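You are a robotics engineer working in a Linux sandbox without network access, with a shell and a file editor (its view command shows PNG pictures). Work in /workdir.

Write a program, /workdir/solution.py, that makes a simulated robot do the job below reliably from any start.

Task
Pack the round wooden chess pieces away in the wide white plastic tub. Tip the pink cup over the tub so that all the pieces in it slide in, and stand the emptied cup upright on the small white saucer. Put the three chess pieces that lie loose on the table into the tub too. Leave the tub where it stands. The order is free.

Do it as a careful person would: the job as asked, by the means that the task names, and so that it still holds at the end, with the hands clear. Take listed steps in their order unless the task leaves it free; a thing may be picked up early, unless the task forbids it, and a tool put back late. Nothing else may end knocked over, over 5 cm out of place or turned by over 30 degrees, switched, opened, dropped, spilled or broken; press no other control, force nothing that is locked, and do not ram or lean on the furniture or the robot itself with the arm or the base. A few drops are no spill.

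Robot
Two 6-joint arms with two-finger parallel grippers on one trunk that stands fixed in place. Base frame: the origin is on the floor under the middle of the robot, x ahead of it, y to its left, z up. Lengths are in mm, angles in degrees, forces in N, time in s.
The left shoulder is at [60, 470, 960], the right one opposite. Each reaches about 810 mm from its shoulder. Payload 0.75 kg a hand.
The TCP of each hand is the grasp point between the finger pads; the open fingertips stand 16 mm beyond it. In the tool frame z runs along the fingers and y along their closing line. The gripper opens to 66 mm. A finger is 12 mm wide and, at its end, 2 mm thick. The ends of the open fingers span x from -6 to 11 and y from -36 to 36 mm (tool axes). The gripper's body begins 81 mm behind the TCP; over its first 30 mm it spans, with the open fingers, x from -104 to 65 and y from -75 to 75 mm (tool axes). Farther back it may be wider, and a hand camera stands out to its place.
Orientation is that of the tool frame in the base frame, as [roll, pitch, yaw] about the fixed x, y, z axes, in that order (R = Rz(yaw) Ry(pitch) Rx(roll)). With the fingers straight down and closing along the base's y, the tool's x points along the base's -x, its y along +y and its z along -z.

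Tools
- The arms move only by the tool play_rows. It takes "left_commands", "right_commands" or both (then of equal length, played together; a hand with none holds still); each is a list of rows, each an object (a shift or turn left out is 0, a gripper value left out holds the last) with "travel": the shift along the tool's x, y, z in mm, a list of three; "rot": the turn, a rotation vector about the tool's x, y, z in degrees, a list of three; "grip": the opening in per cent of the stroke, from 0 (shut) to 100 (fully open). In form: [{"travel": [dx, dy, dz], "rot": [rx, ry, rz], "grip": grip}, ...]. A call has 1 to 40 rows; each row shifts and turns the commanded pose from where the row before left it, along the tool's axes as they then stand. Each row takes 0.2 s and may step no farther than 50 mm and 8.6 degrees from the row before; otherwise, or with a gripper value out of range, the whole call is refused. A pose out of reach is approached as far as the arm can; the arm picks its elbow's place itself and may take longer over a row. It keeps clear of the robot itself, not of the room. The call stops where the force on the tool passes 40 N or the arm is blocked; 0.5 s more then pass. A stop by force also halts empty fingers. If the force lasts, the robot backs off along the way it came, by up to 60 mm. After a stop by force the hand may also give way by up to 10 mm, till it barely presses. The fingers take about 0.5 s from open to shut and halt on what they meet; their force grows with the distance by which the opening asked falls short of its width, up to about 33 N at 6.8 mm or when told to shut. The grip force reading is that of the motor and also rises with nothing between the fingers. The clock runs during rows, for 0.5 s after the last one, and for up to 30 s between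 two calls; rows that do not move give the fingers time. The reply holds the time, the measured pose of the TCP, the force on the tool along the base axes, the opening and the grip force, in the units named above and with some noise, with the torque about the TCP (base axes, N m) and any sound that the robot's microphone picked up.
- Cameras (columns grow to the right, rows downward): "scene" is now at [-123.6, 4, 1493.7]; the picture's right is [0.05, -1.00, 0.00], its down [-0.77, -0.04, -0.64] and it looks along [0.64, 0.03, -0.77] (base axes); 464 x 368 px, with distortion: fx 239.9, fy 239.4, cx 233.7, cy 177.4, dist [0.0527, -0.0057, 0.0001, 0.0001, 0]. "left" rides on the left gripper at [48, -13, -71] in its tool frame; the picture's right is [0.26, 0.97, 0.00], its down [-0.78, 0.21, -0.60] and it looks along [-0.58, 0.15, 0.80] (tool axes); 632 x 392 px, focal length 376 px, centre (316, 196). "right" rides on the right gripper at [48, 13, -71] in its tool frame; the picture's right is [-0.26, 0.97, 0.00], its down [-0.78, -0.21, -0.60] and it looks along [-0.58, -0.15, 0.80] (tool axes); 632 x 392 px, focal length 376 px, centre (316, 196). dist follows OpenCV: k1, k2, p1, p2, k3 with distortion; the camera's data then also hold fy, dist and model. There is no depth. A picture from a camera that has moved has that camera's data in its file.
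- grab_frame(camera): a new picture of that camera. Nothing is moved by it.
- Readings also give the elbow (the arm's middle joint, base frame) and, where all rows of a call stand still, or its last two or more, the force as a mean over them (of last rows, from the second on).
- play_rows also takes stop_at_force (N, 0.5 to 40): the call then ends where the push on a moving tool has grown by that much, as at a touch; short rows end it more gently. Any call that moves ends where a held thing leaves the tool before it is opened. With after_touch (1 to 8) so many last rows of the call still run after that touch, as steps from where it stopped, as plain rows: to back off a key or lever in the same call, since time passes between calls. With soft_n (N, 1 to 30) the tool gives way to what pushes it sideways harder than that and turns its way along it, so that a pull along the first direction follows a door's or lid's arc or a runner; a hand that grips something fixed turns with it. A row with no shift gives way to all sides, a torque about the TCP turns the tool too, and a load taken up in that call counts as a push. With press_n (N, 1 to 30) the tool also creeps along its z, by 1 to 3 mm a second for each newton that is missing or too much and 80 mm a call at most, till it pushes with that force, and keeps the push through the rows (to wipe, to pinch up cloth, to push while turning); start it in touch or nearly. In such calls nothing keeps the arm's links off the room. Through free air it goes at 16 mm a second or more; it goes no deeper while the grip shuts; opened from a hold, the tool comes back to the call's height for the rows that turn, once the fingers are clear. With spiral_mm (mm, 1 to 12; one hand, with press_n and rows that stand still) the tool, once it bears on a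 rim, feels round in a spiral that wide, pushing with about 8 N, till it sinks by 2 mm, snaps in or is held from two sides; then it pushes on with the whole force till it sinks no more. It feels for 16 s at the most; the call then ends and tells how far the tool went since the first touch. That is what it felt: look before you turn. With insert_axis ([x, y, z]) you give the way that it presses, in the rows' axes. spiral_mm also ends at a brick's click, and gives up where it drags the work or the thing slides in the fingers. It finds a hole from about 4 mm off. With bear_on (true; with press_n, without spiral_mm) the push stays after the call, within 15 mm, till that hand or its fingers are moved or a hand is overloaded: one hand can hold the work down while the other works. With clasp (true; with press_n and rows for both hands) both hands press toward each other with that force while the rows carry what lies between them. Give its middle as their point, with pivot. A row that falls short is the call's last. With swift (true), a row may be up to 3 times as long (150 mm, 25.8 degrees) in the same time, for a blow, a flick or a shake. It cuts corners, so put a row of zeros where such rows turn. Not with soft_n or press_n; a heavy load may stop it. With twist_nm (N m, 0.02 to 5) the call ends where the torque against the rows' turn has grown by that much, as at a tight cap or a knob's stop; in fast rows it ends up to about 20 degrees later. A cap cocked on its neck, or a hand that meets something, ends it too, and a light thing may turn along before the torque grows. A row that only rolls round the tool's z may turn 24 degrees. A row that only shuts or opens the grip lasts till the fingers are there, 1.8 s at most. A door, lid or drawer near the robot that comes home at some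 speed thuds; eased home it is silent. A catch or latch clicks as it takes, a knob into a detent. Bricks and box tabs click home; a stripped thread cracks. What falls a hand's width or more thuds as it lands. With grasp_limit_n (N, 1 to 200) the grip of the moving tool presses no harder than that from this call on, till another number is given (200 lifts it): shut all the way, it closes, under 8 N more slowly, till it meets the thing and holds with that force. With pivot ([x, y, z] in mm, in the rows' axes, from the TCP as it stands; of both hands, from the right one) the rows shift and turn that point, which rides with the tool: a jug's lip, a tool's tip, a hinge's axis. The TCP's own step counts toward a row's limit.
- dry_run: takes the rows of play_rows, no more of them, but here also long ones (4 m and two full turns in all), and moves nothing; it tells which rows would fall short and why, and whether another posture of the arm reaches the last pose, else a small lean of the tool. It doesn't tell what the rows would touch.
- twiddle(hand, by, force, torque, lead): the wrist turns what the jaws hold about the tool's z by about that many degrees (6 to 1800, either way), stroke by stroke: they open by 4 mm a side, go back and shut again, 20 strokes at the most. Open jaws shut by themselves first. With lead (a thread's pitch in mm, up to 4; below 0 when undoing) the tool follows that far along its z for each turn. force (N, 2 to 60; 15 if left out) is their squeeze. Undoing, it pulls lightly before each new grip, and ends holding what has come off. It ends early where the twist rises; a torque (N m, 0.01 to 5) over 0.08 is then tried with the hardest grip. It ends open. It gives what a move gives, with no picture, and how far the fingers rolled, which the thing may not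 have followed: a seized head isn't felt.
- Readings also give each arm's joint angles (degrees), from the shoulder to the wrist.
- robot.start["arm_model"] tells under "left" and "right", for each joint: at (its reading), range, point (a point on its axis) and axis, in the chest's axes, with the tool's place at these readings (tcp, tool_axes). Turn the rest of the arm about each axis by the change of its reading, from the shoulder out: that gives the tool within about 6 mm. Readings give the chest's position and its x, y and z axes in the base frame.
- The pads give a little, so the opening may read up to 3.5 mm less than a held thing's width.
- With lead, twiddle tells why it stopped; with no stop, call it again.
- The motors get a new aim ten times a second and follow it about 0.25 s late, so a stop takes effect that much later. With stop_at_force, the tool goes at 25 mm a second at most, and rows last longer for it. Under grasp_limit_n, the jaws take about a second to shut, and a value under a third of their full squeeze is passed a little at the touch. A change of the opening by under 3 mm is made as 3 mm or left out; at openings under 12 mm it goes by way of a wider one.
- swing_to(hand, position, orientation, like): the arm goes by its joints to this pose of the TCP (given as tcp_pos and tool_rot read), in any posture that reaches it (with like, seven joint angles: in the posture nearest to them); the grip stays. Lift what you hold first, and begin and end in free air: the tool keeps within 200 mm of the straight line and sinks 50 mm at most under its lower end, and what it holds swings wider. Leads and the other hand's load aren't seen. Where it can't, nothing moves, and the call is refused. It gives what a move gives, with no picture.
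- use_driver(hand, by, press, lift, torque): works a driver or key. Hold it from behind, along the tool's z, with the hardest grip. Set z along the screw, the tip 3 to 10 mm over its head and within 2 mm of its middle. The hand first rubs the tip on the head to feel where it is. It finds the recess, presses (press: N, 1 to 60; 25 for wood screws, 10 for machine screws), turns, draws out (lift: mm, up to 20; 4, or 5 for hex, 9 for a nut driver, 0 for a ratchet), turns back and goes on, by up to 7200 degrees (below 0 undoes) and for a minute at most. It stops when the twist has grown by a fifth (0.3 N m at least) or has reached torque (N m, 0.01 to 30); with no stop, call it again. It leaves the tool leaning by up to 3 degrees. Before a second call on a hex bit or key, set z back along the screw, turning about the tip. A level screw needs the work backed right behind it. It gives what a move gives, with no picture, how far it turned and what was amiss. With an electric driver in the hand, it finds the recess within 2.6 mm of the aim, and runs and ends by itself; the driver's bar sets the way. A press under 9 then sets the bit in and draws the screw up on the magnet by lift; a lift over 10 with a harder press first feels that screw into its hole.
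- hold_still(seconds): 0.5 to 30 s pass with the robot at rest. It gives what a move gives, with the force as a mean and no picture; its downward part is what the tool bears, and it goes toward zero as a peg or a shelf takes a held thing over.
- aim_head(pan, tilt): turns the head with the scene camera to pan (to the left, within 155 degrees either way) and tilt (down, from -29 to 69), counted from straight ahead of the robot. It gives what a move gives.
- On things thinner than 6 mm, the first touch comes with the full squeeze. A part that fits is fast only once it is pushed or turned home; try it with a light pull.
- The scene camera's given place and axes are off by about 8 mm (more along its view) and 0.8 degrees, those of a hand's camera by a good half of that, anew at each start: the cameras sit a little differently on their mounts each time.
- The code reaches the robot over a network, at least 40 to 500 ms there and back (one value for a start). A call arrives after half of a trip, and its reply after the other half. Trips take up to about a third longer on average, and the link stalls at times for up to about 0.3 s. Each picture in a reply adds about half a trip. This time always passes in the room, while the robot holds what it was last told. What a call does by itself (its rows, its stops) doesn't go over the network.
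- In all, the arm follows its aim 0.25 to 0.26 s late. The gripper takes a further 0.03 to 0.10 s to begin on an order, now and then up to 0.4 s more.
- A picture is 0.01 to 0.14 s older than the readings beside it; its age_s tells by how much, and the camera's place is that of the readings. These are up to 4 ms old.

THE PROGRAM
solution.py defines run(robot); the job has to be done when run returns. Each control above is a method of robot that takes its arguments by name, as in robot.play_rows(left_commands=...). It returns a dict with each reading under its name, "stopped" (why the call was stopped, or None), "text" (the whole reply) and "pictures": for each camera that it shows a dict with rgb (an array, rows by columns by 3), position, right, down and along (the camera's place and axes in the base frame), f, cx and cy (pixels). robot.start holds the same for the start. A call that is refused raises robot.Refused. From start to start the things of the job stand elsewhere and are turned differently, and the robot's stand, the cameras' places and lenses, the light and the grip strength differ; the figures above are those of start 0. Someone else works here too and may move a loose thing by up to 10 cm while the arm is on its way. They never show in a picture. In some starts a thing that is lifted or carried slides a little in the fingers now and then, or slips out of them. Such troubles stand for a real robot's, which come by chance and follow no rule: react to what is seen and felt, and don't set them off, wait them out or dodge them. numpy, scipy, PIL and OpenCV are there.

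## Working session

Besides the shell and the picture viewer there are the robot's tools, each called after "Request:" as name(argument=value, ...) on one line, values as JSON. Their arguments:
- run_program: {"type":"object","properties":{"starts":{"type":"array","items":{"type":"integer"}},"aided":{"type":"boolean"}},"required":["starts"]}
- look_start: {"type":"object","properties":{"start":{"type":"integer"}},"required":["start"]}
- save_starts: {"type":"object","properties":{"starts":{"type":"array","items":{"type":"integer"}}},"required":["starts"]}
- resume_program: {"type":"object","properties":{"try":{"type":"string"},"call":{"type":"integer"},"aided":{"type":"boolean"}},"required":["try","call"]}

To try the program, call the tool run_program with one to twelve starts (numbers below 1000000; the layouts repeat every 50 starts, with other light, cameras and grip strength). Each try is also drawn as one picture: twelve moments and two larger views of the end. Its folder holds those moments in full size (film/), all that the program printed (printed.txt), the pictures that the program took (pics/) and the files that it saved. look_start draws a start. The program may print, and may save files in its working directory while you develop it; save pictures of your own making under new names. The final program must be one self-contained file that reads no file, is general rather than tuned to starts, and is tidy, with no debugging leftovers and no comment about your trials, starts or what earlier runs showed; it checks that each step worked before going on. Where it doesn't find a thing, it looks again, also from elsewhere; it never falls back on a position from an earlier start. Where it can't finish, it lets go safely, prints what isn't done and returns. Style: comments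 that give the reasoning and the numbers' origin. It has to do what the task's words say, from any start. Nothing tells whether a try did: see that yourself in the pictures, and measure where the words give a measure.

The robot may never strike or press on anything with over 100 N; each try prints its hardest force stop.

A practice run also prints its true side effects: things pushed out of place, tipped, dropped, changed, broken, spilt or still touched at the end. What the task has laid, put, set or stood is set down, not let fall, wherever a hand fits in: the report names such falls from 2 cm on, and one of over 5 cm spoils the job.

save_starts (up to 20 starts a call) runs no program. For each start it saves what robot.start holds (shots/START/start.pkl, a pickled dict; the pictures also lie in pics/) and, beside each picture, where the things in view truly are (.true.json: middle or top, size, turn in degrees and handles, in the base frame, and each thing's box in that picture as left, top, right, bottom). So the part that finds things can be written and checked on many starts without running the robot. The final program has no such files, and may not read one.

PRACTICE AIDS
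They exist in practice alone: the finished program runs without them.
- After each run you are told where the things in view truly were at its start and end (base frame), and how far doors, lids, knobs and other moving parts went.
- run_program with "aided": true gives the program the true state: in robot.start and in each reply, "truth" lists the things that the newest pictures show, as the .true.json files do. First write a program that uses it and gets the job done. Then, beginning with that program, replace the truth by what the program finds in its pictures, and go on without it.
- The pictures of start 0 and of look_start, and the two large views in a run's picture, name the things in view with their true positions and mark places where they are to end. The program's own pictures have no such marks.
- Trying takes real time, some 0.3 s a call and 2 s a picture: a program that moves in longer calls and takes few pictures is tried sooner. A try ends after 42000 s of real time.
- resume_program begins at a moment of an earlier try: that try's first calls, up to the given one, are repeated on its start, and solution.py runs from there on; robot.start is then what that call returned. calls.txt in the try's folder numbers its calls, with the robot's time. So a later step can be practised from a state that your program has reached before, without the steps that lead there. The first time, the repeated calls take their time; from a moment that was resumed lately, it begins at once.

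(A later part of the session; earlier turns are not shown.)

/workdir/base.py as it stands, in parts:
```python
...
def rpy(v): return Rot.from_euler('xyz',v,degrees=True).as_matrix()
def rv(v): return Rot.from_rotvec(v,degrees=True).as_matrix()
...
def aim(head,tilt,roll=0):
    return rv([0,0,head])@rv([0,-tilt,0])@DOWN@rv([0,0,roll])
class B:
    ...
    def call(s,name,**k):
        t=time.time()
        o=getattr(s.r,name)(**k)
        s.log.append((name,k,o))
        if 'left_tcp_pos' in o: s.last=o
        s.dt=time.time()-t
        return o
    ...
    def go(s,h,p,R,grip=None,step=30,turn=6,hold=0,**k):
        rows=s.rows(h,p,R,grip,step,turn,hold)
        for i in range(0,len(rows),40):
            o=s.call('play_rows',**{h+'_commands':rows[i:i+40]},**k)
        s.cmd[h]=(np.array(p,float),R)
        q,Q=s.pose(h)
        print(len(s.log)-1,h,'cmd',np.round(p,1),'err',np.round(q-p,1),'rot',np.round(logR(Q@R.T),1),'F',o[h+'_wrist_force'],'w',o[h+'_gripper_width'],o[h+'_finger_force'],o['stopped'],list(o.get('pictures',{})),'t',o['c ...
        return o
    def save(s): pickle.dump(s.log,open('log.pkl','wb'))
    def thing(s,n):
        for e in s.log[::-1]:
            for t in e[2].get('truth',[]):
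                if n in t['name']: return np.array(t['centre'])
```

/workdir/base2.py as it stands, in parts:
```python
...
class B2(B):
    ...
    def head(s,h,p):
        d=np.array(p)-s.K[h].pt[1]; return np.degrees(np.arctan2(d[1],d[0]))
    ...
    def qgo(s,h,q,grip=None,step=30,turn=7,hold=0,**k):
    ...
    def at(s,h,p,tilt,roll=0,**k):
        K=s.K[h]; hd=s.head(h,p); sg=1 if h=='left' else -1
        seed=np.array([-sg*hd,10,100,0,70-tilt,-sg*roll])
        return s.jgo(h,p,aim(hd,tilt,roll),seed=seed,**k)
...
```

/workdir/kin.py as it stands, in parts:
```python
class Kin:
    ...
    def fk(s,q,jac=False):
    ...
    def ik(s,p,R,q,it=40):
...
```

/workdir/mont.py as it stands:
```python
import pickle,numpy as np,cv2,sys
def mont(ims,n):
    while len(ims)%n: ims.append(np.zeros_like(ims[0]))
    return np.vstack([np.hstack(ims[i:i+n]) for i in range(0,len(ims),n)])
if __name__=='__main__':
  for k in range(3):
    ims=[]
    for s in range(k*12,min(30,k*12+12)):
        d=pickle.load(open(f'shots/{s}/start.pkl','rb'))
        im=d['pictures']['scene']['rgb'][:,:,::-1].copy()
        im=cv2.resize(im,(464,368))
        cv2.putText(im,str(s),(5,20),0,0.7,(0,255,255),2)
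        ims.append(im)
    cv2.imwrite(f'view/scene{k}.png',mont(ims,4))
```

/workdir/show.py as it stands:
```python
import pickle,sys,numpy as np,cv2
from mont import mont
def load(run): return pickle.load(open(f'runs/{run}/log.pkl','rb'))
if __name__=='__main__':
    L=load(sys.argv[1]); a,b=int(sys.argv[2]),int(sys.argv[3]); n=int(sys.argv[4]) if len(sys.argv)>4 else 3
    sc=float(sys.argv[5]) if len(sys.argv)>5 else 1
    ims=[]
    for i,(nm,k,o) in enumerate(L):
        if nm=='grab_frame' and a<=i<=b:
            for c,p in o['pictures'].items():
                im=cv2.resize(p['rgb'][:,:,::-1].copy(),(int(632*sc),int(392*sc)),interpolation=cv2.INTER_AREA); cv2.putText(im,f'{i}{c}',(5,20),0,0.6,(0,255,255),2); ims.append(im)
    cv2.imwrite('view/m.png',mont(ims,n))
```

View /workdir/view/m.png

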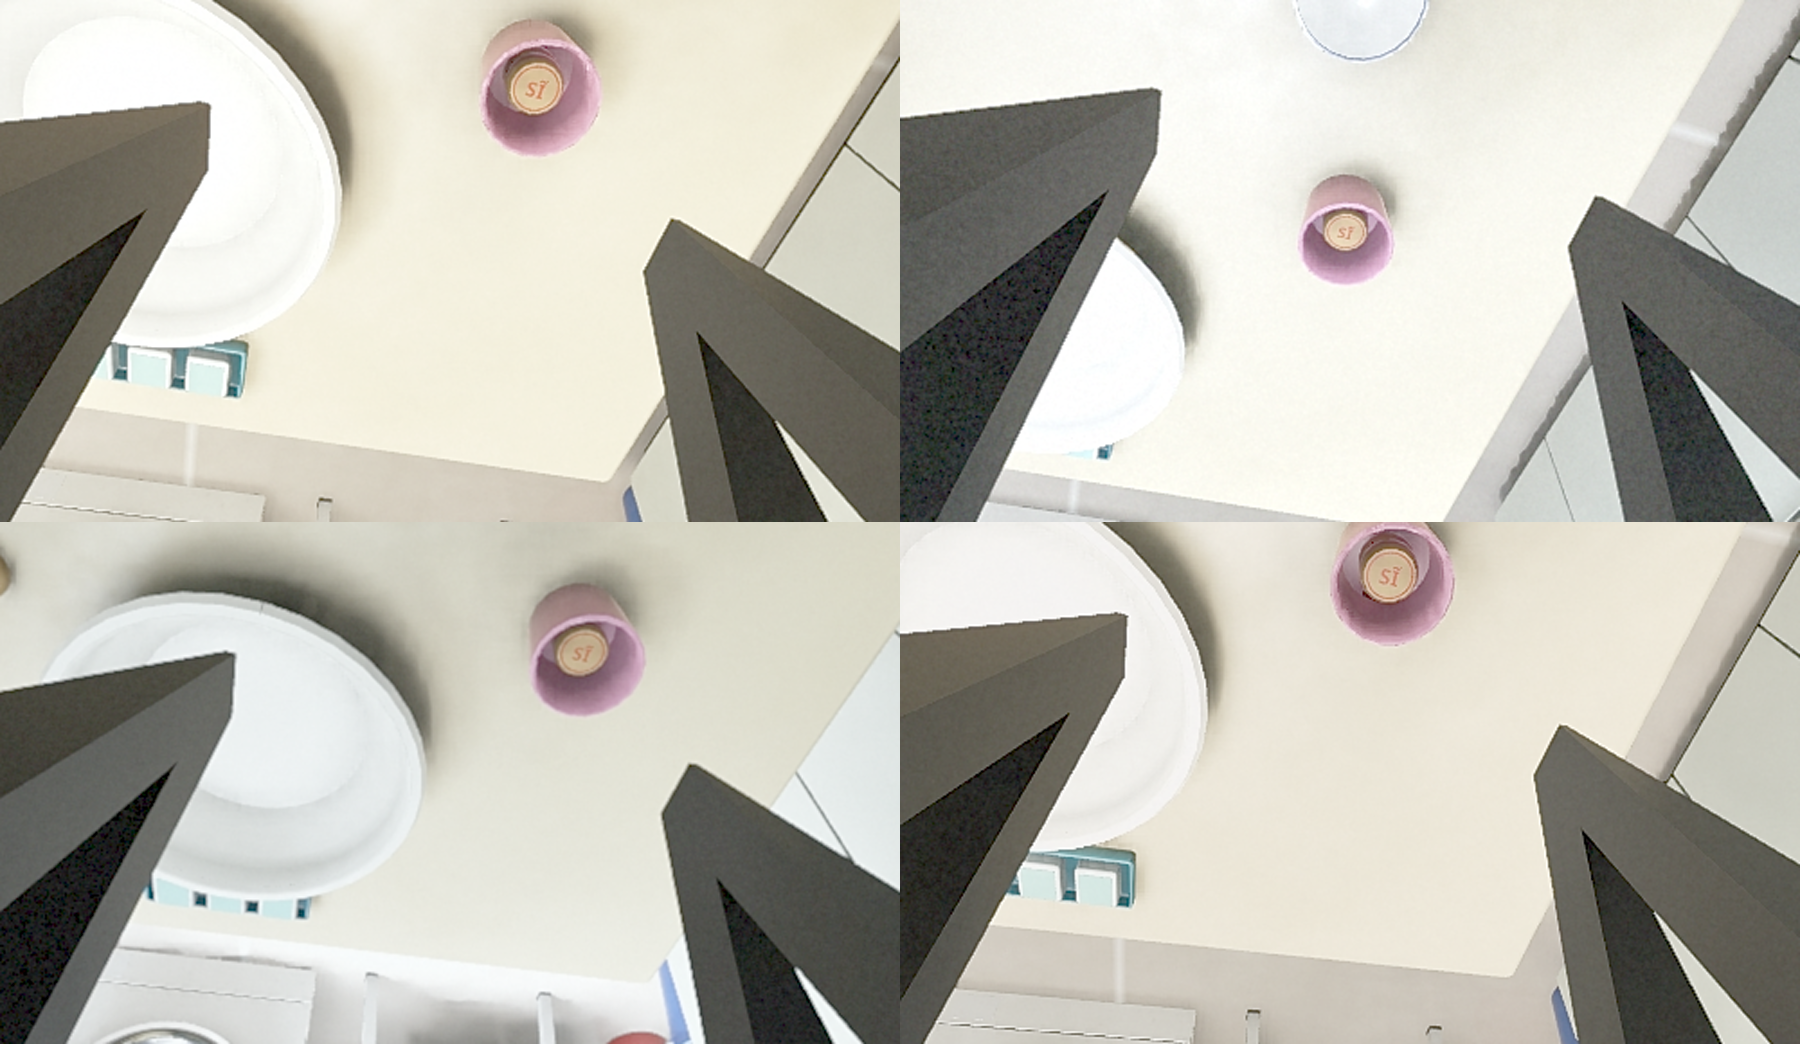

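```bash
cd /workdir; cat > fing.py <<'E'
exec(open('base.py').read())
from scipy.ndimage import map_coordinates
np.set_printoptions(suppress=True,precision=2,linewidth=160)
def edge_line(g,a,b,rng=22):
    a=np.array(a,float);b=np.array(b,float)
    for rr in (rng,3):
        t=(b-a)/np.linalg.norm(b-a); n=np.array([t[1],-t[0]])
        S=np.linspace(0,1,30)[:,None]*(b-a)+a; k=np.arange(-rr,rr+.01,.25)
        Q=S[:,None]+k[None,:,None]*n
        v=map_coordinates(g,[Q[...,1],Q[...,0]],order=1,mode='nearest')
        d=np.abs(v[:,6:]-v[:,:-6]); P=S+k[3:-3][d.argmax(1)][:,None]*n
        vx,vy,x,y=cv2.fitLine(P.astype(np.float32),cv2.DIST_L1,0,.01,.01).ravel()
        c=np.array([x,y]);t=np.array([vx,vy]); a=c+t*((a-c)@t); b=c+t*((b-c)@t)
    return a,b
def X(l,m):
    p=np.cross(np.cross([*l[0],1],[*l[1],1]),np.cross([*m[0],1],[*m[1],1])); return p[:2]/p[2]
out={}
for h in ['left','right']:
  out[h]=[]
  for s in range(30):
    d=pickle.load(open(f'shots/{s}/start.pkl','rb')); im=d['pictures'][h]['rgb']
    if h=='right': im=im[:,::-1]
    g=im.max(2).astype(float); g=np.minimum(g,130)
    A1=edge_line(g,(60,104),(150,92)); C1=edge_line(g,(165,150),(70,310)); A2=edge_line(g,(455,172),(540,222)); C2=edge_line(g,(424,215),(445,340))
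    m=(g<65).astype(np.uint8)
    # tips
    def tip(A,C,dirx):
        ys,xs=np.nonzero(m[:260]); P=np.c_[xs,ys]
        t=(A[1]-A[0])/np.linalg.norm(A[1]-A[0]); n=np.array([-t[1],t[0]])
        on=P[np.abs((P-A[0])@n-1)<1]; on=on[(on[:,0]<240) if dirx>0 else (on[:,0]>400)]
        return on[(on[:,0]*dirx).argmax()]
    t1=tip(A1,C1,1); t2=tip(A2,C2,-1)
    B1=edge_line(g,t1+[0,8],t1+[0,28],5); B2=edge_line(g,t2+[-3,6],t2+[-13,22],6)
    r=np.array([X(A1,B1),X(B1,C1),X(A2,B2),X(B2,C2),A1[0],C1[1],A2[1],C2[1]])
    out[h].append(r)
  o=np.array(out[h]); print(h); print(np.median(o,0).ravel()); print(o.std(0).ravel()); print(o[:,:4].reshape(30,-1)[:12])
pickle.dump(out,open('fing.pkl','wb'))
o=np.median(np.array(out['left']+out['right']),0)
Rc=np.array([[.256,.967,0],[-.775,.205,-.597],[-.578,.153,.802]]).T; c=np.array([48,-13,-71.])
for i,p in enumerate(o):
    r=Rc@np.array([(p[0]+.5-316)/375.8,(p[1]+.5-196)/375.8,1]); y=-33.05 if i in(0,1,4,5) else 33.05
    print(i,p,c+r*(y-c[1])/r[1], c+r*(16-c[2])/r[2])
E
python3 fing.py
```

```text
left
[199.97  86.91 197.15 112.66 439.29 153.37 423.91 180.58  60.47 106.45  78.84 315.31 543.72 216.92 451.01 338.54]
[24.07 11.81 31.57 59.91 13.53 10.14 11.69 18.66  3.24 12.32 10.72  6.84  4.83  8.38 11.61  2.01]
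[[231.18  89.75 216.67  59.28 433.16 159.67 417.04 190.49]
 [187.86  71.27 186.31 107.47 436.82 134.96 421.85 164.56]
 [211.83  81.03 211.6   83.99 429.58 179.98 432.61 175.45]
 [180.33  83.79 173.63 131.57 458.13 155.18 450.63 168.57]
 [152.69  76.19 156.78 135.48 422.06 139.2  407.54 168.3 ]
 [204.79  87.84 204.7   89.02 446.81 147.22 430.59 177.06]
 [204.71 100.6  203.97 124.12 433.15 156.25 419.02 183.28]
 [207.82  91.49 207.87  91.01 464.54 152.36 407.69 247.79]
 [160.32  68.64 156.22 176.15 443.44 172.48 426.88 201.67]
 [171.11  86.65 171.86 121.02 415.97 145.58 402.12 174.92]
 [242.55  58.68 214.41 136.94 434.03 169.14 419.57 196.13]
 [190.03  79.86 184.02 122.67 450.77 145.75 451.5  144.4 ]]
right
[191.59  87.99 190.47 120.51 442.61 159.49 424.14 186.06  60.78 110.2   79.55 315.18 542.49 216.   444.7  339.17]
[21.43 16.86 41.54 72.96 12.96 12.95 19.18 30.07  4.   14.12  9.42  5.44  6.41 10.48 15.84  2.92]
[[173.22  39.82 180.62 162.3  432.53 200.   448.45 174.52]
 [202.73  68.41 201.31 103.76 434.78 161.4  402.6  212.89]
 [196.57  83.54 194.76 121.16 451.33 147.82 434.83 178.41]
 [136.14  74.51 149.14 161.15 471.18 155.73 429.62 196.26]
 [175.7  103.66 173.55 144.69 463.83 169.69 409.09 257.33]
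 [168.3   81.91 166.01 119.87 418.17 143.13 404.22 172.69]
 [196.36 115.68 199.2   96.08 458.18 163.73 465.91 150.43]
 [193.02  78.3  191.24 166.73 444.55 169.44 429.33 196.14]
 [197.59  72.91 194.14 114.25 439.34 187.83 405.85 241.03]
 [145.33  88.68 121.47 242.26 454.16 151.88 479.1  107.66]
 [185.41  73.6  198.28 100.61 433.06 161.96 402.33 211.1 ]
 [189.75 100.63 189.75 151.19 455.6  166.73 437.95 197.97]]
0 [196.85  87.23] [  6.68 -33.05  21.39] [  9.1  -31.88  16.  ]
1 [192.69 119.56] [ -1.53 -33.05  19.48] [  0.38 -32.28  16.  ]
2 [440.48 155.16] [ 6.32 33.05 17.12] [ 6.85 32.46 16.  ]
3 [423.91 184.3 ] [-4.02 33.05 17.65] [-3.05 32.19 16.  ]
4 [ 60.63 107.98] [ 27.2  -33.05 -36.73] [ -4.8 -63.9  16. ]
5 [ 79.55 315.18] [ -2.82 -33.05 -39.45] [-92.13 -68.29  16.  ]
6 [543.12 216.46] [ 19.38  33.05 -23.81] [-4.76 71.9  16.  ]
7 [447.57 338.76] [-15.19  33.05 -24.67] [-70.66  73.48  16.  ]
```

```bash
cd /workdir; cat > fing.py <<'E'
exec(open('base.py').read())
from scipy.ndimage import map_coordinates
from scipy.optimize import least_squares
np.set_printoptions(suppress=True,precision=2,linewidth=160)
def edge_pts(g,a,b,rrs=(7,3)):
    a=np.array(a,float);b=np.array(b,float)
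    for rr in rrs:
        t=(b-a)/np.linalg.norm(b-a); n=np.array([t[1],-t[0]])
        S=np.linspace(0,1,30)[:,None]*(b-a)+a; k=np.arange(-rr,rr+.01,.25)
        Q=S[:,None]+k[None,:,None]*n
        v=map_coordinates(g,[Q[...,1],Q[...,0]],order=1,mode='nearest')
        d=np.abs(v[:,6:]-v[:,:-6]); P=S+k[3:-3][d.argmax(1)][:,None]*n
        vx,vy,x,y=cv2.fitLine(P.astype(np.float32),cv2.DIST_L1,0,.01,.01).ravel()
        c=np.array([x,y]);t=np.array([vx,vy]); a=c+t*((a-c)@t); b=c+t*((b-c)@t)
    return a,b
def X(l,m):
    p=np.cross(np.cross([*l[0],1],[*l[1],1]),np.cross([*m[0],1],[*m[1],1])); return p[:2]/p[2]
POLY=[np.array([[-140,15],[0,0],[-1,37],[-75,165]]),np.array([[110,66],[0,0],[-16,29],[8,160]])]
out={}
for h in ['left','right']:
  out[h]=[]
  for s in range(30):
    d=pickle.load(open(f'shots/{s}/start.pkl','rb')); im=d['pictures'][h]['rgb']
    if h=='right': im=im[:,::-1]
    g=im.max(2).astype(float); m=(g<75).astype(np.float32)
    r=[]
    for P,c in zip(POLY,[(185,88),(437,158)]):
        T=cv2.fillPoly(np.zeros((80,90),np.uint8),[P+[45,15]],1).astype(np.float32)
        x0,y0=c[0]-45-70,c[1]-15-70
        sc=cv2.matchTemplate(m[y0:y0+220,x0:x0+230],T,cv2.TM_SQDIFF); y,x=np.unravel_index(sc.argmin(),sc.shape)
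        Q=P+[x0+x+45,y0+y+15]
        Ls=[edge_pts(g,Q[i]*.85+Q[i+1]*.15,Q[i]*.15+Q[i+1]*.85) for i in range(3)]
        r+=[Ls[0][0],X(Ls[0],Ls[1]),X(Ls[1],Ls[2]),Ls[2][1]]
    out[h].append(r)
  o=np.array(out[h]); print(h); print(np.mean(o,0).ravel()); print(o.std(0).ravel()); print(o[:,[1,2,5,6]].reshape(30,-1)[:8])
o=np.array(out['left']+out['right'])+.5
Rc=Rot.from_matrix(np.array([[.256,.967,0],[-.775,.205,-.597],[-.578,.153,.802]]).T).as_matrix(); c=np.array([48,-13,-71.])
def proj(P,d):
    q=(P-c-d[:3])@(rv(d[3:])@Rc); return q[:,:2]/q[:,2:]*375.8+[316,196]
def model(m):
    return np.array([[m[4],-33.05-m[5],-20],[m[0],-33.05-m[8],m[1]],[m[2],-33.05,m[3]],[m[6],-33.05,-20],[m[4],33.05+m[5],-20],[m[0],33.05+m[8],m[1]],[m[2],33.05,m[3]],[m[7],33.05,-20]])
def res1(P,d,ob):
    u=proj(P,d); r=[]
    for i in (0,1,2,4,5,6):
        t=u[i+1]-u[i]; n=np.array([t[1],-t[0]])/np.linalg.norm(t)
        r+=[(ob[i]-u[i])@n,(ob[i+1]-u[i])@n]
    return np.r_[np.array(r)/.4,d[:3]/4,d[3:]/.5]
def f(x): P=model(x[:9]); return np.concatenate([res1(P,x[9+6*i:15+6*i],o[i]) for i in range(len(o))])
r=least_squares(f,np.r_[6,16,-4,16,10,15,-10,-10,0,np.zeros(6*len(o))],loss='soft_l1',x_scale='jac',max_nfev=60)
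print(r.x[:9]); D=r.x[9:].reshape(-1,6); print(D.mean(0),D.std(0)); R=r.fun.reshape(len(o),-1); print(R.mean(0),'\n',R.std(0)); print(np.abs(R).max(1))
E
python3 fing.py
```

```text
left
[ 72.88 102.63 193.38  88.95 190.96 127.48 133.05 239.   535.18 204.81 439.16 150.7  423.38 180.71 445.05 291.65]
[12.54 17.06 12.83 12.35 11.96 11.42 14.28 13.74 10.58 12.63 10.45 10.29  9.41  9.73 11.04 10.76]
[[176.65  95.29 175.37 133.93 433.12 159.2  416.72 190.34]
 [188.7   69.68 186.71 107.5  436.94 133.86 421.14 164.75]
 [212.99  80.38 209.25 116.57 445.98 137.98 430.47 167.51]
 [179.15  84.36 175.85 129.18 457.81 154.3  439.36 187.76]
 [171.71  67.27 170.47 113.19 421.41 138.08 406.92 168.94]
 [204.97  87.45 202.45 125.07 446.76 146.92 430.26 176.82]
 [205.34 100.31 203.64 132.04 432.95 155.68 418.45 183.24]
 [207.3   91.24 203.75 130.98 463.33 153.59 445.43 185.02]]
right
[ 72.68  96.73 190.51  84.45 190.71 123.19 131.62 233.15 541.36 205.27 445.61 151.7  428.77 182.83 450.96 292.49]
[11.75 19.15 13.58 14.21 11.55 14.9  12.65 15.47 14.1  13.32 13.71 10.69 12.37 10.21 14.22 11.19]
[[205.02  70.04 202.11 108.06 447.79 132.12 431.65 162.78]
 [203.04  66.65 201.19 104.63 456.59 133.26 438.93 165.27]
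 [197.52  82.9  194.64 121.95 451.14 147.31 434.23 178.84]
 [177.48  73.55 176.4  114.12 441.29 139.89 424.33 172.8 ]
 [195.9  101.22 193.72 140.83 463.28 168.81 444.48 200.62]
 [170.49  68.91 181.56  94.2  418.04 142.39 403.4  173.35]
 [197.56  98.02 194.52 138.07 458.03 163.21 439.89 194.42]
 [213.56 113.41 208.5  163.48 444.11 168.73 428.88 196.34]]
[  5.36  17.66  -4.61  16.8   14.27  12.84  -8.11 -11.9    0.38]
[-1.97 -0.02 -0.93  0.27 -0.04 -0.47] [3.38 2.21 5.23 0.61 0.44 1.28]
[ 0.11  2.07 -2.12  0.93  0.54 -0.62  0.08  0.23 -0.14  0.17  0.16 -0.09 -0.49 -0.   -0.23  0.54 -0.07 -0.94] 
 [0.51 8.15 8.94 3.82 2.43 5.33 0.33 1.14 0.72 1.27 0.45 1.46 0.84 0.55 1.31 1.22 0.88 2.56]
[ 1.91  1.18  2.99  3.28 19.88  1.34  2.34  1.53  1.12  1.3   3.36  1.9   1.47  1.58  2.12  4.13  1.82  1.92  2.18  2.12  1.46  0.94  1.22  1.55  2.34  2.29
  1.16 14.42  2.    1.88  1.36  1.78  1.49  1.56  2.02 17.43  1.73 40.63  1.53  1.71  1.74  2.27  2.4  49.23  1.15  2.03  1.35 37.78  1.77  2.42  1.32  4.5
  1.32  1.19  2.2   1.52  2.19 55.96  5.43 30.32]
```

```bash
cd /workdir; cat > vis0.py <<'E'
from scipy.ndimage import map_coordinates
from scipy.optimize import least_squares
class View:
    def __init__(s,pic,mount=np.zeros(3)):
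        s.rgb=pic['rgb'].astype(np.float32)
        s.R=Rot.from_matrix(np.array([pic['right'],pic['down'],pic['along']]).T).as_matrix()
        s.p=np.array(pic['position'],float)+s.R@mount
        s.f=np.array([pic['f'],pic.get('fy',pic['f'])]); s.c=np.array([pic['cx'],pic['cy']])-.5
        s.k=pic.get('dist',np.zeros(5))
    def project(s,P):
        q=(P-s.p)@s.R; u=q[...,:2]/np.maximum(q[...,2:],1e-3); r2=np.minimum((u*u).sum(-1,keepdims=True),4)
        return u*(1+s.k[0]*r2+s.k[1]*r2*r2)*s.f+s.c
    def ray(s,px):
        d=(np.array(px,float)-s.c)/s.f; u=d
        for _ in range(5):
            r2=(u*u).sum(-1,keepdims=True); u=d/(1+s.k[0]*r2+s.k[1]*r2*r2)
        return np.concatenate([u,np.ones_like(u[...,:1])],-1)@s.R.T
    def hit(s,px,z):
        r=s.ray(px); return s.p+r*((z-s.p[2])/r[...,2:])
def sample(img,px):
    return cv2.remap(img,px[...,0].astype(np.float32),px[...,1].astype(np.float32),cv2.INTER_LINEAR,borderMode=cv2.BORDER_CONSTANT,borderValue=(np.nan,)*4)
TIPS=[np.array([[16.3,-46.,-20],[7.4,-33.4,16.4],[-2.6,-33.05,16.],[-8,-33.05,-20]])]
TIPS.append(TIPS[0]*[1,-1,1])
def mount_fit(pics,tools,h):
    v=View(pics[0]); p,R=tools[0]
    g=np.max([q['rgb'].max(2) for q in pics],0).astype(np.float32); dark=(g<80).astype(np.float32)
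    obs=[]
    for T in TIPS:
        u=v.project(T@R.T+p); o=u[1].round().astype(int)
        tm=cv2.fillPoly(np.zeros((80,100),np.uint8),[np.round((u-o+[50,15])*16).astype(np.int32)],1,shift=4).astype(np.float32)
        x0,y0=o[0]-50-60,max(0,o[1]-15-60)
        sc=cv2.matchTemplate(dark[y0:y0+200,x0:x0+220],tm,cv2.TM_SQDIFF); y,x=np.unravel_index(sc.argmin(),sc.shape)
        obs.append(u[1]+[x0+x+50,y0+y+15]-o)
    P=np.array([T[1] for T in TIPS])@R.T+p
    r=least_squares(lambda m:(View.project(type('',(),dict(p=v.p+v.R@m,R=v.R,k=v.k,f=v.f,c=v.c)),P)-obs).ravel(),np.zeros(3))
    return r.x,r.fun
ANG=np.linspace(0,2*np.pi,60,endpoint=False)
def rings(prof): return np.concatenate([np.c_[r*np.cos(ANG),r*np.sin(ANG),np.full(len(ANG),z)] for r,z in prof])
def hull_pts(u,n=80):
    idx=cv2.convexHull(u.astype(np.float32),returnPoints=False).ravel(); a=u[idx]; b=np.roll(a,-1,0)
    L=np.linalg.norm(b-a,axis=1); cs=np.r_[0,np.cumsum(L)]; t=np.linspace(0,cs[-1],n,endpoint=False)
    j=np.searchsorted(cs,t,'right')-1; w=((t-cs[j])/L[j])[:,None]
    d=(b-a)[j]/L[j,None]; nr=np.c_[d[:,1],-d[:,0]]; nr*=np.sign(((a[j]-a.mean(0))*nr).sum(1))[:,None]
    return idx[j],np.roll(idx,-1)[j],w,nr
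def fit(v,feat,model,x0,sig,reach=(12,6,3,3),thr=0.05):
    x=np.array(x0,float)
    for rr in reach:
        i,j,w,nr=hull_pts(v.project(model(x)))
        def pts(x): P=model(x); return v.project(P[i]*(1-w)+P[j]*w)
        k=np.arange(-rr-1.5,rr+1.51,.5); u=pts(x)
        f=sample(feat,u[:,None]+k[None,:,None]*nr[:,None]); d=f[:,:-6]-f[:,6:]; d=np.where(np.isfinite(d),d,-1)
        d2=cv2.GaussianBlur(d.astype(np.float32),(7,1),1.5)
        b=d2.argmax(1); ok=(d[np.arange(len(b)),b]>thr)&(b>0)&(b<d.shape[1]-1)
        e=u+k[3:-3][b][:,None]*nr
        r=least_squares(lambda x:np.r_[((pts(x)-e)*nr).sum(1)[ok],(x-x0)/sig],x,loss='cauchy',f_scale=max(.7,rr/5)); x=r.x
    return x,e[ok],r.fun[:ok.sum()]
E
cat > an1.py <<'E'
exec(open('base.py').read()); exec(open('vis0.py').read())
from show import load,mont
np.set_printoptions(suppress=True,precision=1,linewidth=160)
ims=[]
for run in ['004_start0','004_start3','004_start8']:
    L=load(run); h='left'; last=L[0][2]; items=[]
    for i,(n,k,o) in enumerate(L):
        if 'left_tcp_pos' in o: last=o
        if h in o.get('pictures',{}) and last['left_gripper_width']>65: items.append((i,o['pictures'][h],(np.array(last[h+'_tcp_pos']),rpy(last[h+'_tool_rot'])),last))
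    m,res=mount_fit([a[1] for a in items[1:]],[a[2] for a in items[1:]],h); print(run,m,res)
    cup=np.array([t['centre'] for t in L[0][2]['truth'] if 'cup' in t['name']][0])-[0,0,25]
    for i,pic,(p,R),last in items:
        v=View(pic,m); lg=np.log(v.rgb+8); feat=lg[...,0]+lg[...,2]*.5-1.5*lg[...,1]
        mask=cv2.morphologyEx(((feat>.25)&(v.rgb.max(2)>60)).astype(np.uint8),cv2.MORPH_CLOSE,np.ones((5,5)))
        n,lab,st,ce=cv2.connectedComponentsWithStats(mask)
        if n<2: continue
        u0=v.project(cup+[0,0,25]); js=[j for j in range(1,n) if st[j,4]>800 and np.linalg.norm(ce[j]-u0)<90]
        if not js: continue
        j=js[0]; r=v.ray(st[j,:2]+st[j,2:4]/2); c0=v.p+r/np.linalg.norm(r)*np.linalg.norm(cup+[0,0,25]-v.p)-[0,0,25]
        feat[v.rgb.max(2)<55]=np.nan
        model=lambda x:(rings([(x[5],0),(32,50)])-[0,0,25])@rv([x[3],x[4],0]).T+x[:3]+[0,0,25]
        x,e,res=fit(v,np.minimum(feat,.4),model,np.r_[c0,0,0,26],np.array([100,100,100,20,20,3]),reach=(20,10,5,3,3))
        print(i,'err',x[:3]-cup,'tilt',x[3:5],'rb',x[5].round(2),'dist',np.linalg.norm(cup-v.p).round(),'n',len(e),res.std().round(2),'q',np.array(last['left_joint angles']))
        im=pic['rgb'][:,:,::-1].copy()
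        for a in e: cv2.circle(im,tuple(a.round().astype(int)),1,(0,255,0),-1)
        for a in v.project(model(x)): cv2.circle(im,tuple(a.round().astype(int)),0,(255,0,0),-1)
        if i in (8,12,14): ims.append(im)
cv2.imwrite('view/m.png',mont(ims,3))
E
python3 an1.py
```

```text
004_start0 [ 4.1 -3.6  0.6] [-0.1  0.5  0.1 -0.6]
0 err [  2.  -15.   -4.1] tilt [-2.  -0.6] rb 27.26 dist 413.0 n 78 0.39 q [52.1 17.9  0.  68.4  0.  94.4 52. ]
6 err [  2.6 -14.5  -5.4] tilt [-1.1 -1.4] rb 28.09 dist 413.0 n 79 0.4 q [52.1 17.9  0.  68.4 -0.1 94.4 52. ]
8 err [  4.  -11.9  -0.8] tilt [-1.2 -0.4] rb 27.58 dist 326.0 n 77 0.36 q [ 38.5  -0.3   0.  111.7   0.3  69.4   0.1]
10 err [ 2.1 -7.2 -1. ] tilt [-3.5 -1.6] rb 27.36 dist 214.0 n 68 0.64 q [ 38.4  18.5   0.  105.3   0.3  56.1   0. ]
12 err [3.9 0.5 3.7] tilt [-0.4 -1.5] rb 27.55 dist 172.0 n 69 0.76 q [ 38.5  13.3   0.  134.4   3.6   3.2  -3.2]
14 err [ 5.2 -0.9  6.8] tilt [-1.  -1.6] rb 28.62 dist 159.0 n 54 0.65 q [ 38.7  20.2   0.  147.4   0.7 -38.7  -0.4]
16 err [4.  2.8 8.4] tilt [-1.  -3.5] rb 27.55 dist 194.0 n 64 0.75 q [ 38.6  20.4   0.  155.    0.  -45.1   0.1]
18 err [ 3.1 -7.3 -1.2] tilt [-2.1 -2.5] rb 26.0 dist 232.0 n 46 0.32 q [ 38.5  15.7   0.  102.5   0.1  53.2   0. ]
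24 err [  0.1 -11.2  -6.8] tilt [-1.8 -0.2] rb 28.32 dist 335.0 n 79 0.48 q [54.3 16.9  0.  97.1  0.  96.2 -0.1]
26 err [-1.6 -4.7  3.5] tilt [-2.5  2.3] rb 26.1 dist 267.0 n 27 0.32 q [ 54.6   8.6   0.  131.1  -0.1  40.9   0.2]
28 err [-6.2 -0.4  9.4] tilt [-0.6  2.1] rb 27.04 dist 278.0 n 37 0.27 q [ 54.5   2.9   0.  140.4   0.2  29.   -0.2]
30 err [ -0.7 -14.9  -4.3] tilt [-4.4  3.8] rb 24.99 dist 358.0 n 59 0.47 q [54.3 11.3  0.  92.  -0.2 87.6 -0.3]
004_start3 [-1.5 -0.9  9.4] [-0.1  0.4  0.1 -0.4]
0 err [14.4  2.9 -0.9] tilt [ 2.3 -4.7] rb 28.71 dist 405.0 n 76 0.33 q [51.7 16.1  0.  71.2  0.  93.5 51.7]
6 err [13.2  1.3  0.9] tilt [-1.2 -3. ] rb 26.1 dist 405.0 n 76 0.52 q [51.7 16.1  0.  71.1  0.  93.6 51.7]
8 err [17.9  3.2 -0.9] tilt [ 2.1 -2.1] rb 27.34 dist 318.0 n 76 0.51 q [ 38.8  -0.2   0.  111.6   0.2  69.4   0.1]
10 err [ 7.4 -2.  -1.3] tilt [ 0.9 -3.6] rb 25.67 dist 207.0 n 65 0.44 q [ 38.5  18.3   0.  105.8   0.1  56.   -0.1]
12 err [ 5.7 -2.3  3.9] tilt [-2.3 -1.5] rb 27.74 dist 165.0 n 53 0.67 q [ 38.3  13.4   0.  134.5   4.1   3.   -4.2]
14 err [-14.9 -20.3  12.9] tilt [-2.7  2.9] rb 27.41 dist 153.0 n 45 0.52 q [ 38.6  20.3   0.  147.    0.2 -38.   -0.2]
16 err [ -6.5 -13.6  13.4] tilt [-3.   1.6] rb 27.81 dist 188.0 n 58 0.59 q [ 38.3  20.4   0.  154.9  -0.5 -44.6   0.5]
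18 err [ 6.9 -4.4 -1.7] tilt [ 1.1 -2.3] rb 26.0 dist 226.0 n 47 0.29 q [ 38.4  15.4   0.  103.1   0.4  53.   -0.3]
24 err [17.5  7.6  5. ] tilt [ 1.4 -0.7] rb 25.62 dist 321.0 n 53 0.61 q [50.7 16.6  0.  97.5 -0.1 96.1  0. ]
26 err [ 34.   -9.6 -14.5] tilt [ 4.5 -1.2] rb 30.61 dist 254.0 n 31 0.73 q [ 51.1   8.5   0.  131.5   0.   40.8   0.2]
28 err [ 7.5 -2.2  6.6] tilt [-2.3 -3.5] rb 27.7 dist 282.0 n 58 0.68 q [ 51.   -3.3   0.  150.2  -0.2  16.8   0.1]
30 err [16.9  4.2  3.9] tilt [-0.4 -0.3] rb 25.79 dist 368.0 n 70 0.55 q [ 50.9  -2.4   0.  106.6   0.   78.6   0.2]
004_start8 [-0.1 -6.  -0.1] [-0.3  1.3  0.3 -1.4]
0 err [-26.2   1.4 -12.1] tilt [-2.   4.9] rb 27.28 dist 432.0 n 75 0.27 q [52.8 21.5  0.  63.   0.1 96.3 52.6]
6 err [-26.2   1.3 -12.7] tilt [-2.   4.8] rb 27.26 dist 432.0 n 80 0.21 q [52.8 21.5  0.  63.   0.  96.4 52.6]
8 err [-10.3  -2.6  -4.5] tilt [-3.2  5.7] rb 26.4 dist 324.0 n 67 0.41 q [ 34.6   7.3   0.  102.4   0.4  71.5  -0.1]
10 err [-5.1  1.  -2.3] tilt [-2.7  3.7] rb 25.64 dist 215.0 n 60 0.5 q [34.8 24.9  0.  94.5  0.4 60.7  0. ]
12 err [ 8.5 13.8 -5.8] tilt [-2.1  2.3] rb 28.26 dist 171.0 n 52 0.72 q [ 34.8  18.5   0.  125.6   1.2   7.2  -0.8]
16 err [18.4 27.  -6.7] tilt [-0.3  2.7] rb 27.68 dist 196.0 n 61 0.73 q [ 35.1  22.1   0.  147.1   0.4 -38.2   0.1]
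18 err [11.  -6.3  4.6] tilt [-0.  0.] rb 26.0 dist 232.0 n 1 0.0 q [34.7 22.1  0.  92.5  0.6 56.7 -0.2]
19 err [-8.3 -1.7 -1.9] tilt [-3.   4.7] rb 26.0 dist 232.0 n 40 0.29 q [34.7 22.1  0.  92.5  0.6 56.7 -0.2]
25 err [-15.7  34.1 -28.5] tilt [0. 0.] rb 26.0 dist 300.0 n 0 nan q [ 58.7  14.2   0.  123.    0.   43.8   0.1]
27 err [ -8.5  25.5 -22.8] tilt [7.6 0.2] rb 26.15 dist 308.0 n 3 1.34 q [ 58.4   7.5   0.  133.2  -0.4  29.7   1.1]
29 err [-21.5  11.5 -17.3] tilt [-0.9  4.5] rb 27.88 dist 392.0 n 79 0.33 q [58.9 17.   0.  83.2 -0.1 89.9  0.2]
numpy/_core/_methods.py:222: RuntimeWarning: Degrees of freedom <= 0 for slice
  ret = _var(a, axis=axis, dtype=dtype, out=out, ddof=ddof,
numpy/_core/_methods.py:180: RuntimeWarning: invalid value encountered in divide
  arrmean = um.true_divide(arrmean, div, out=arrmean,
numpy/_core/_methods.py:214: RuntimeWarning: invalid value encountered in scalar divide
  ret = ret.dtype.type(ret / rcount)
```

View /workdir/view/m.png

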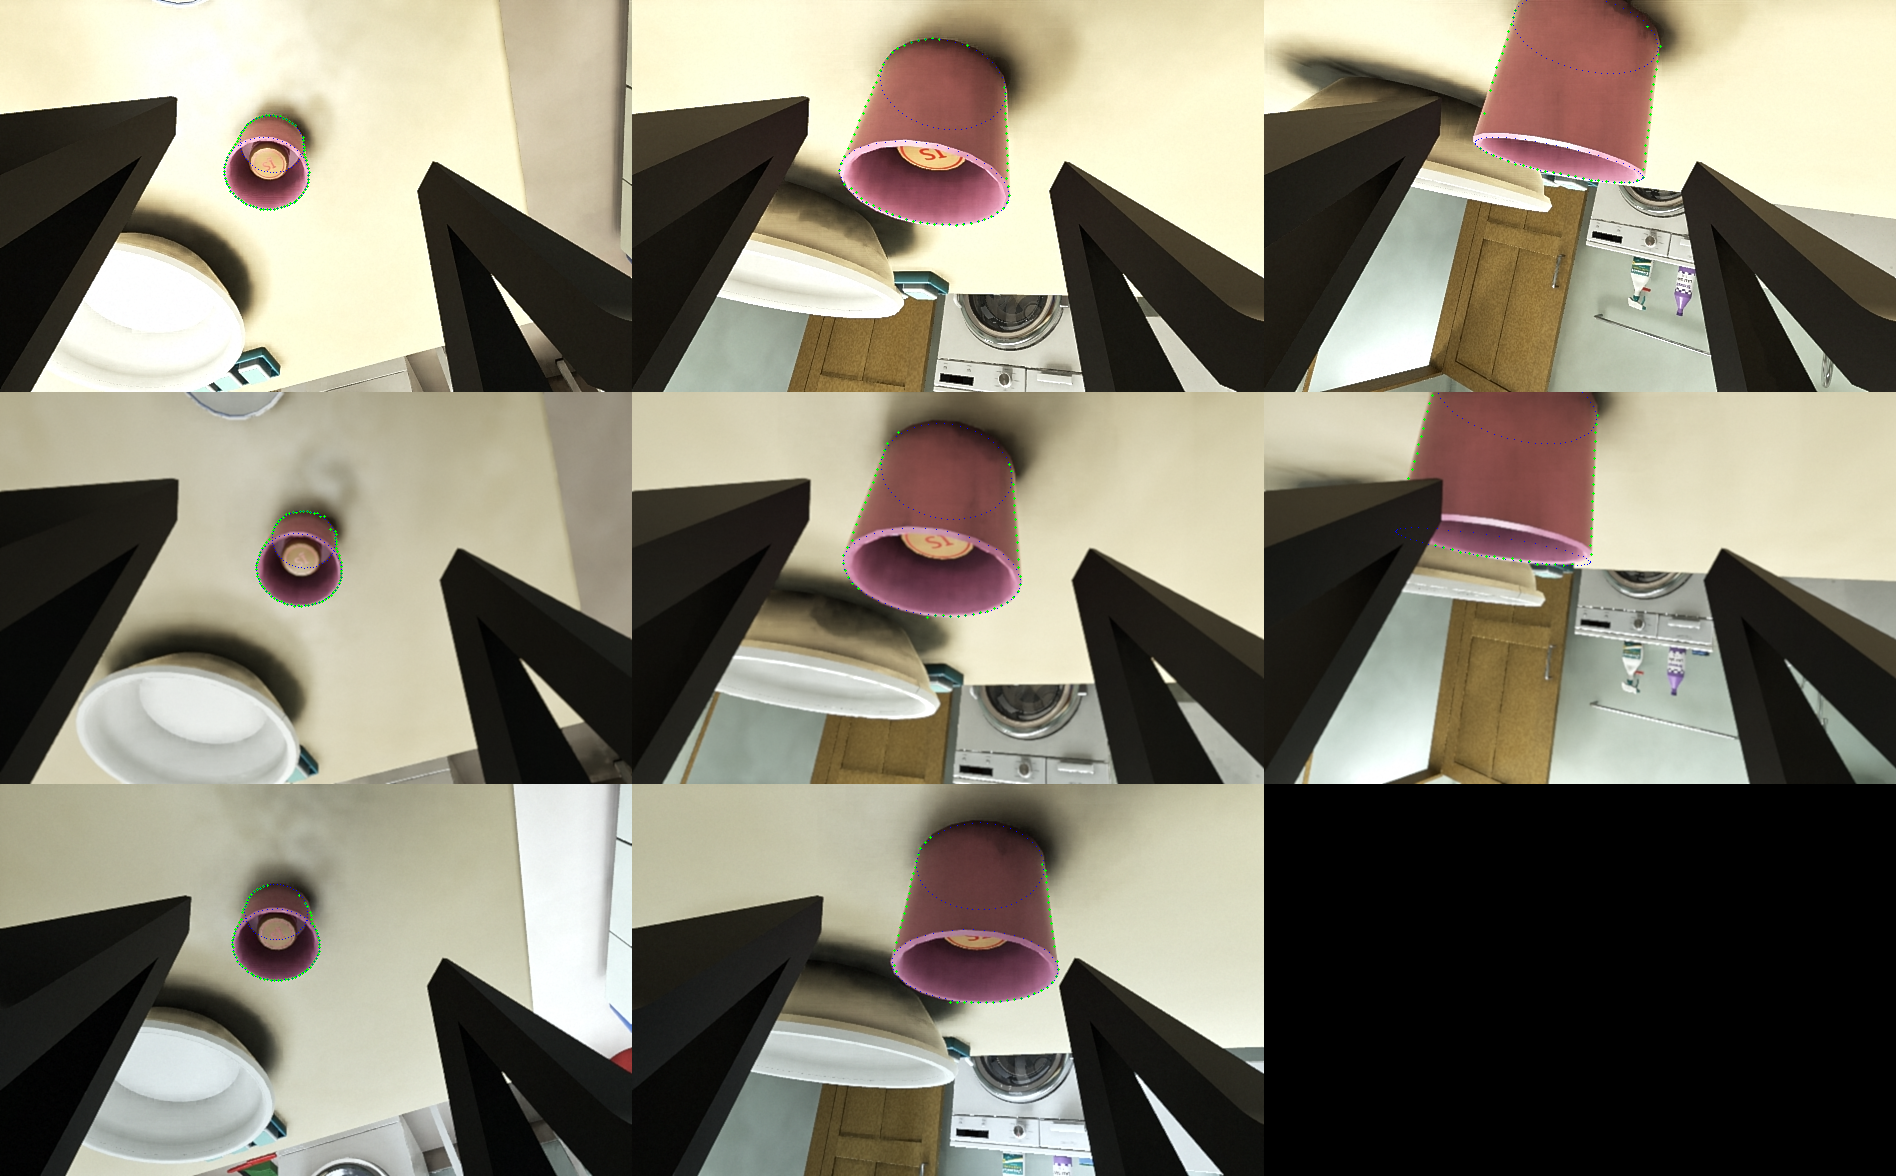

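```bash
cd /workdir; python3 - <<'E'
from show import *
ims=[]
def crop(run,i,x,y,r):
    o=load(run)[i][2]; p=list(o['pictures'].values())[0]['rgb'][:,:,::-1]
    p=cv2.copyMakeBorder(p,200,200,200,200,0)
    ims.append(cv2.resize(p[y+200-r:y+200+r,x+200-r:x+200+r],(460,460),interpolation=cv2.INTER_CUBIC))
crop('004_start0',38,308,100,65); crop('004_start0',36,318,110,50); crop('004_start0',28,140,350,32); crop('004_start0',32,333,150,25)
crop('004_start0',26,280,125,110); crop('004_start0',24,260,165,70); crop('004_start0',16,230,170,110); crop('004_start0',22,480,150,70)
cv2.imwrite('view/m.png',mont(ims,4))
E
python3 show.py 004_start8 18 42 4 0.75 && cp view/m.png view/m1.png; python3 - <<'E'
import os; os.chdir('/workdir')
from show import *
ims=[]
def crop(run,i,x,y,r):
    o=load(run)[i][2]; p=list(o['pictures'].values())[0]['rgb'][:,:,::-1]
    p=cv2.copyMakeBorder(p,200,200,200,200,0)
    ims.append(cv2.resize(p[y+200-r:y+200+r,x+200-r:x+200+r],(400,400),interpolation=cv2.INTER_CUBIC))
crop('004_start0',38,308,100,65); crop('004_start0',36,318,110,50); crop('004_start0',28,140,350,32); crop('004_start0',32,333,150,25)
crop('004_start0',26,280,125,110); crop('004_start0',24,260,165,70); crop('004_start0',16,230,170,110); crop('004_start0',22,480,150,70)
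cv2.imwrite('view/m.png',mont(ims,4))
E
```

```text
(no output)
```

View /workdir/view/m.png

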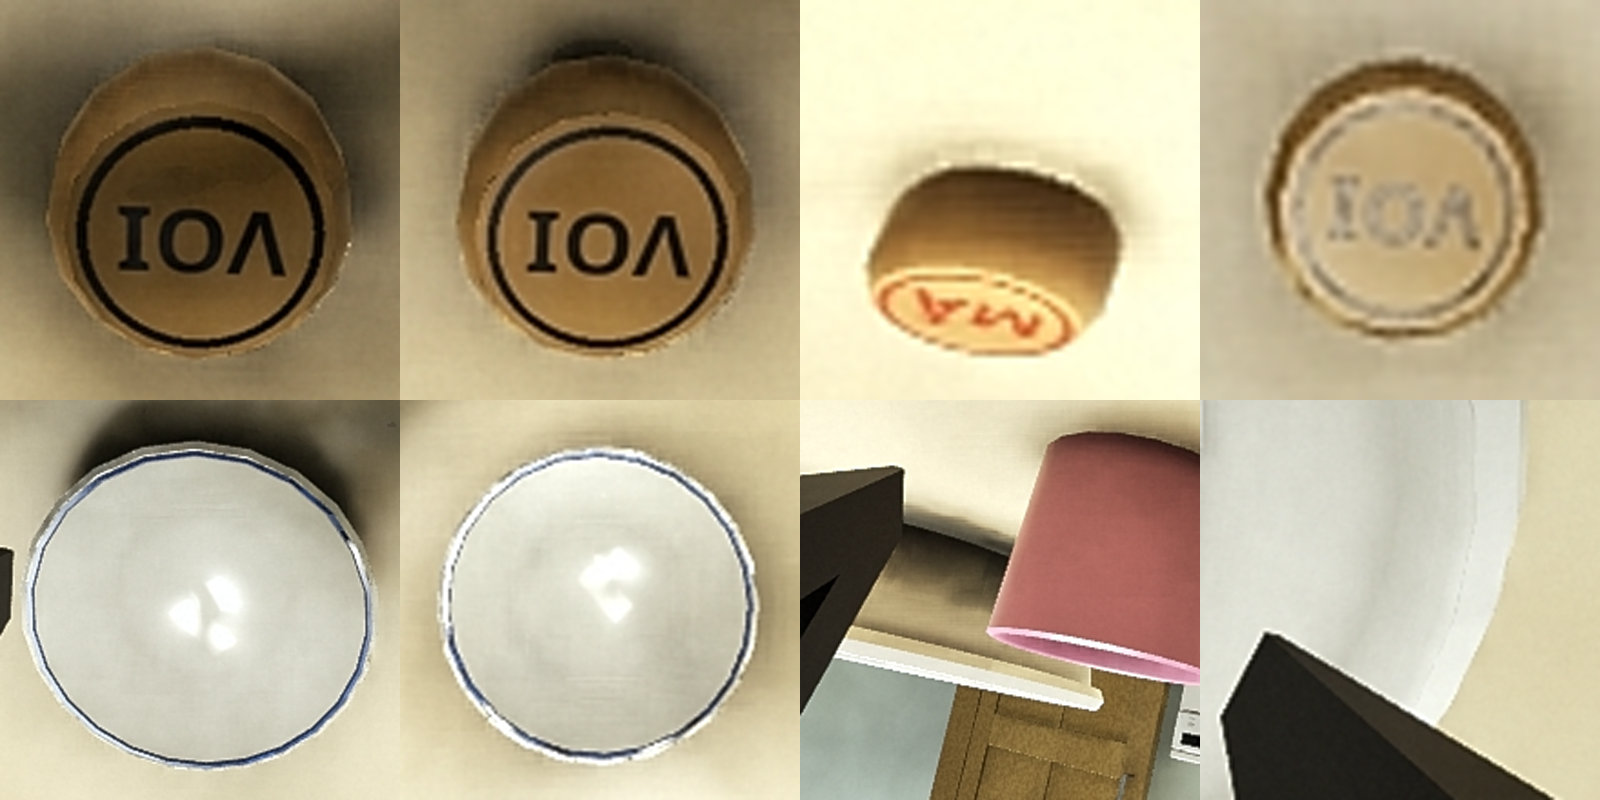

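```bash
cd /workdir; cat > exp3.py <<'E'
def run(robot):
    b=B2(robot); rng=np.random.default_rng(int(abs(robot.start['left_tcp_pos'][0]*10+robot.start['right_tcp_pos'][1]*100)))
    try:
        b.call('aim_head',pan=0,tilt=52)
        park={}
        for h,sg in (('left',1),('right',-1)):
            b.at(h,[380,sg*400,1080],-10); park[h]=b.qc[h].copy()
        b.pic('scene')
        T={n:b.thing(n) for n in ['cup','dish','basin','black elephant','general','horse']}
        for h,sg in (('left',1),('right',-1)):
            K=b.K[h]; P=robot.start['pictures'][h]; R=rpy(robot.start[h+'_tool_rot'])
            cp=R.T@(P['position']-robot.start[h+'_tcp_pos']); mid=R.T@(P['along']-0.2*P['down']); mid/=np.linalg.norm(mid)
            n=0
            while n<14:
                tg=T[rng.choice(list(T),p=[.25,.2,.25,.1,.1,.1])]
                tilt=rng.uniform(-35,35) if n<8 else rng.uniform(20,75)
                roll=rng.uniform(-60,60) if n<8 else rng.choice([-1,1])*rng.uniform(0,165)
                R=aim(b.head(h,tg)+rng.uniform(-1,1)*(10 if n%2 else 50),tilt,roll)
                d=R@mid
                if d[2]>-.45: continue
                p=tg-d*rng.uniform(180,420)-R@cp
                if p[2]<900 or p[0]<260 or p[1]*sg<-150: continue
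                q,e=K.ik(p,R,np.array([-sg*b.head(h,p),10,100,0,70-tilt,-sg*roll]),100)
                if e>.5 or (q<K.rng[:,0]+8).any() or (q>K.rng[:,1]-8).any() or abs(q[3])>100 or abs(q[4])<8: continue
                if min(K.fk(b.qc[h]+(q-b.qc[h])*t)[0][2] for t in np.linspace(0,1,20))<895: continue
                o=b.qgo(h,q,step=45,turn=8.4,hold=1)
                if any('reach' in k for k in o) or o['stopped']: b.qc[h]=b.q(h)
                b.pic(h); n+=1
            b.qgo(h,park[h],step=45,turn=8.4)
    finally: b.save()
E
cat base.py kin.py base2.py exp3.py > solution.py
```

```text
(no output)
```

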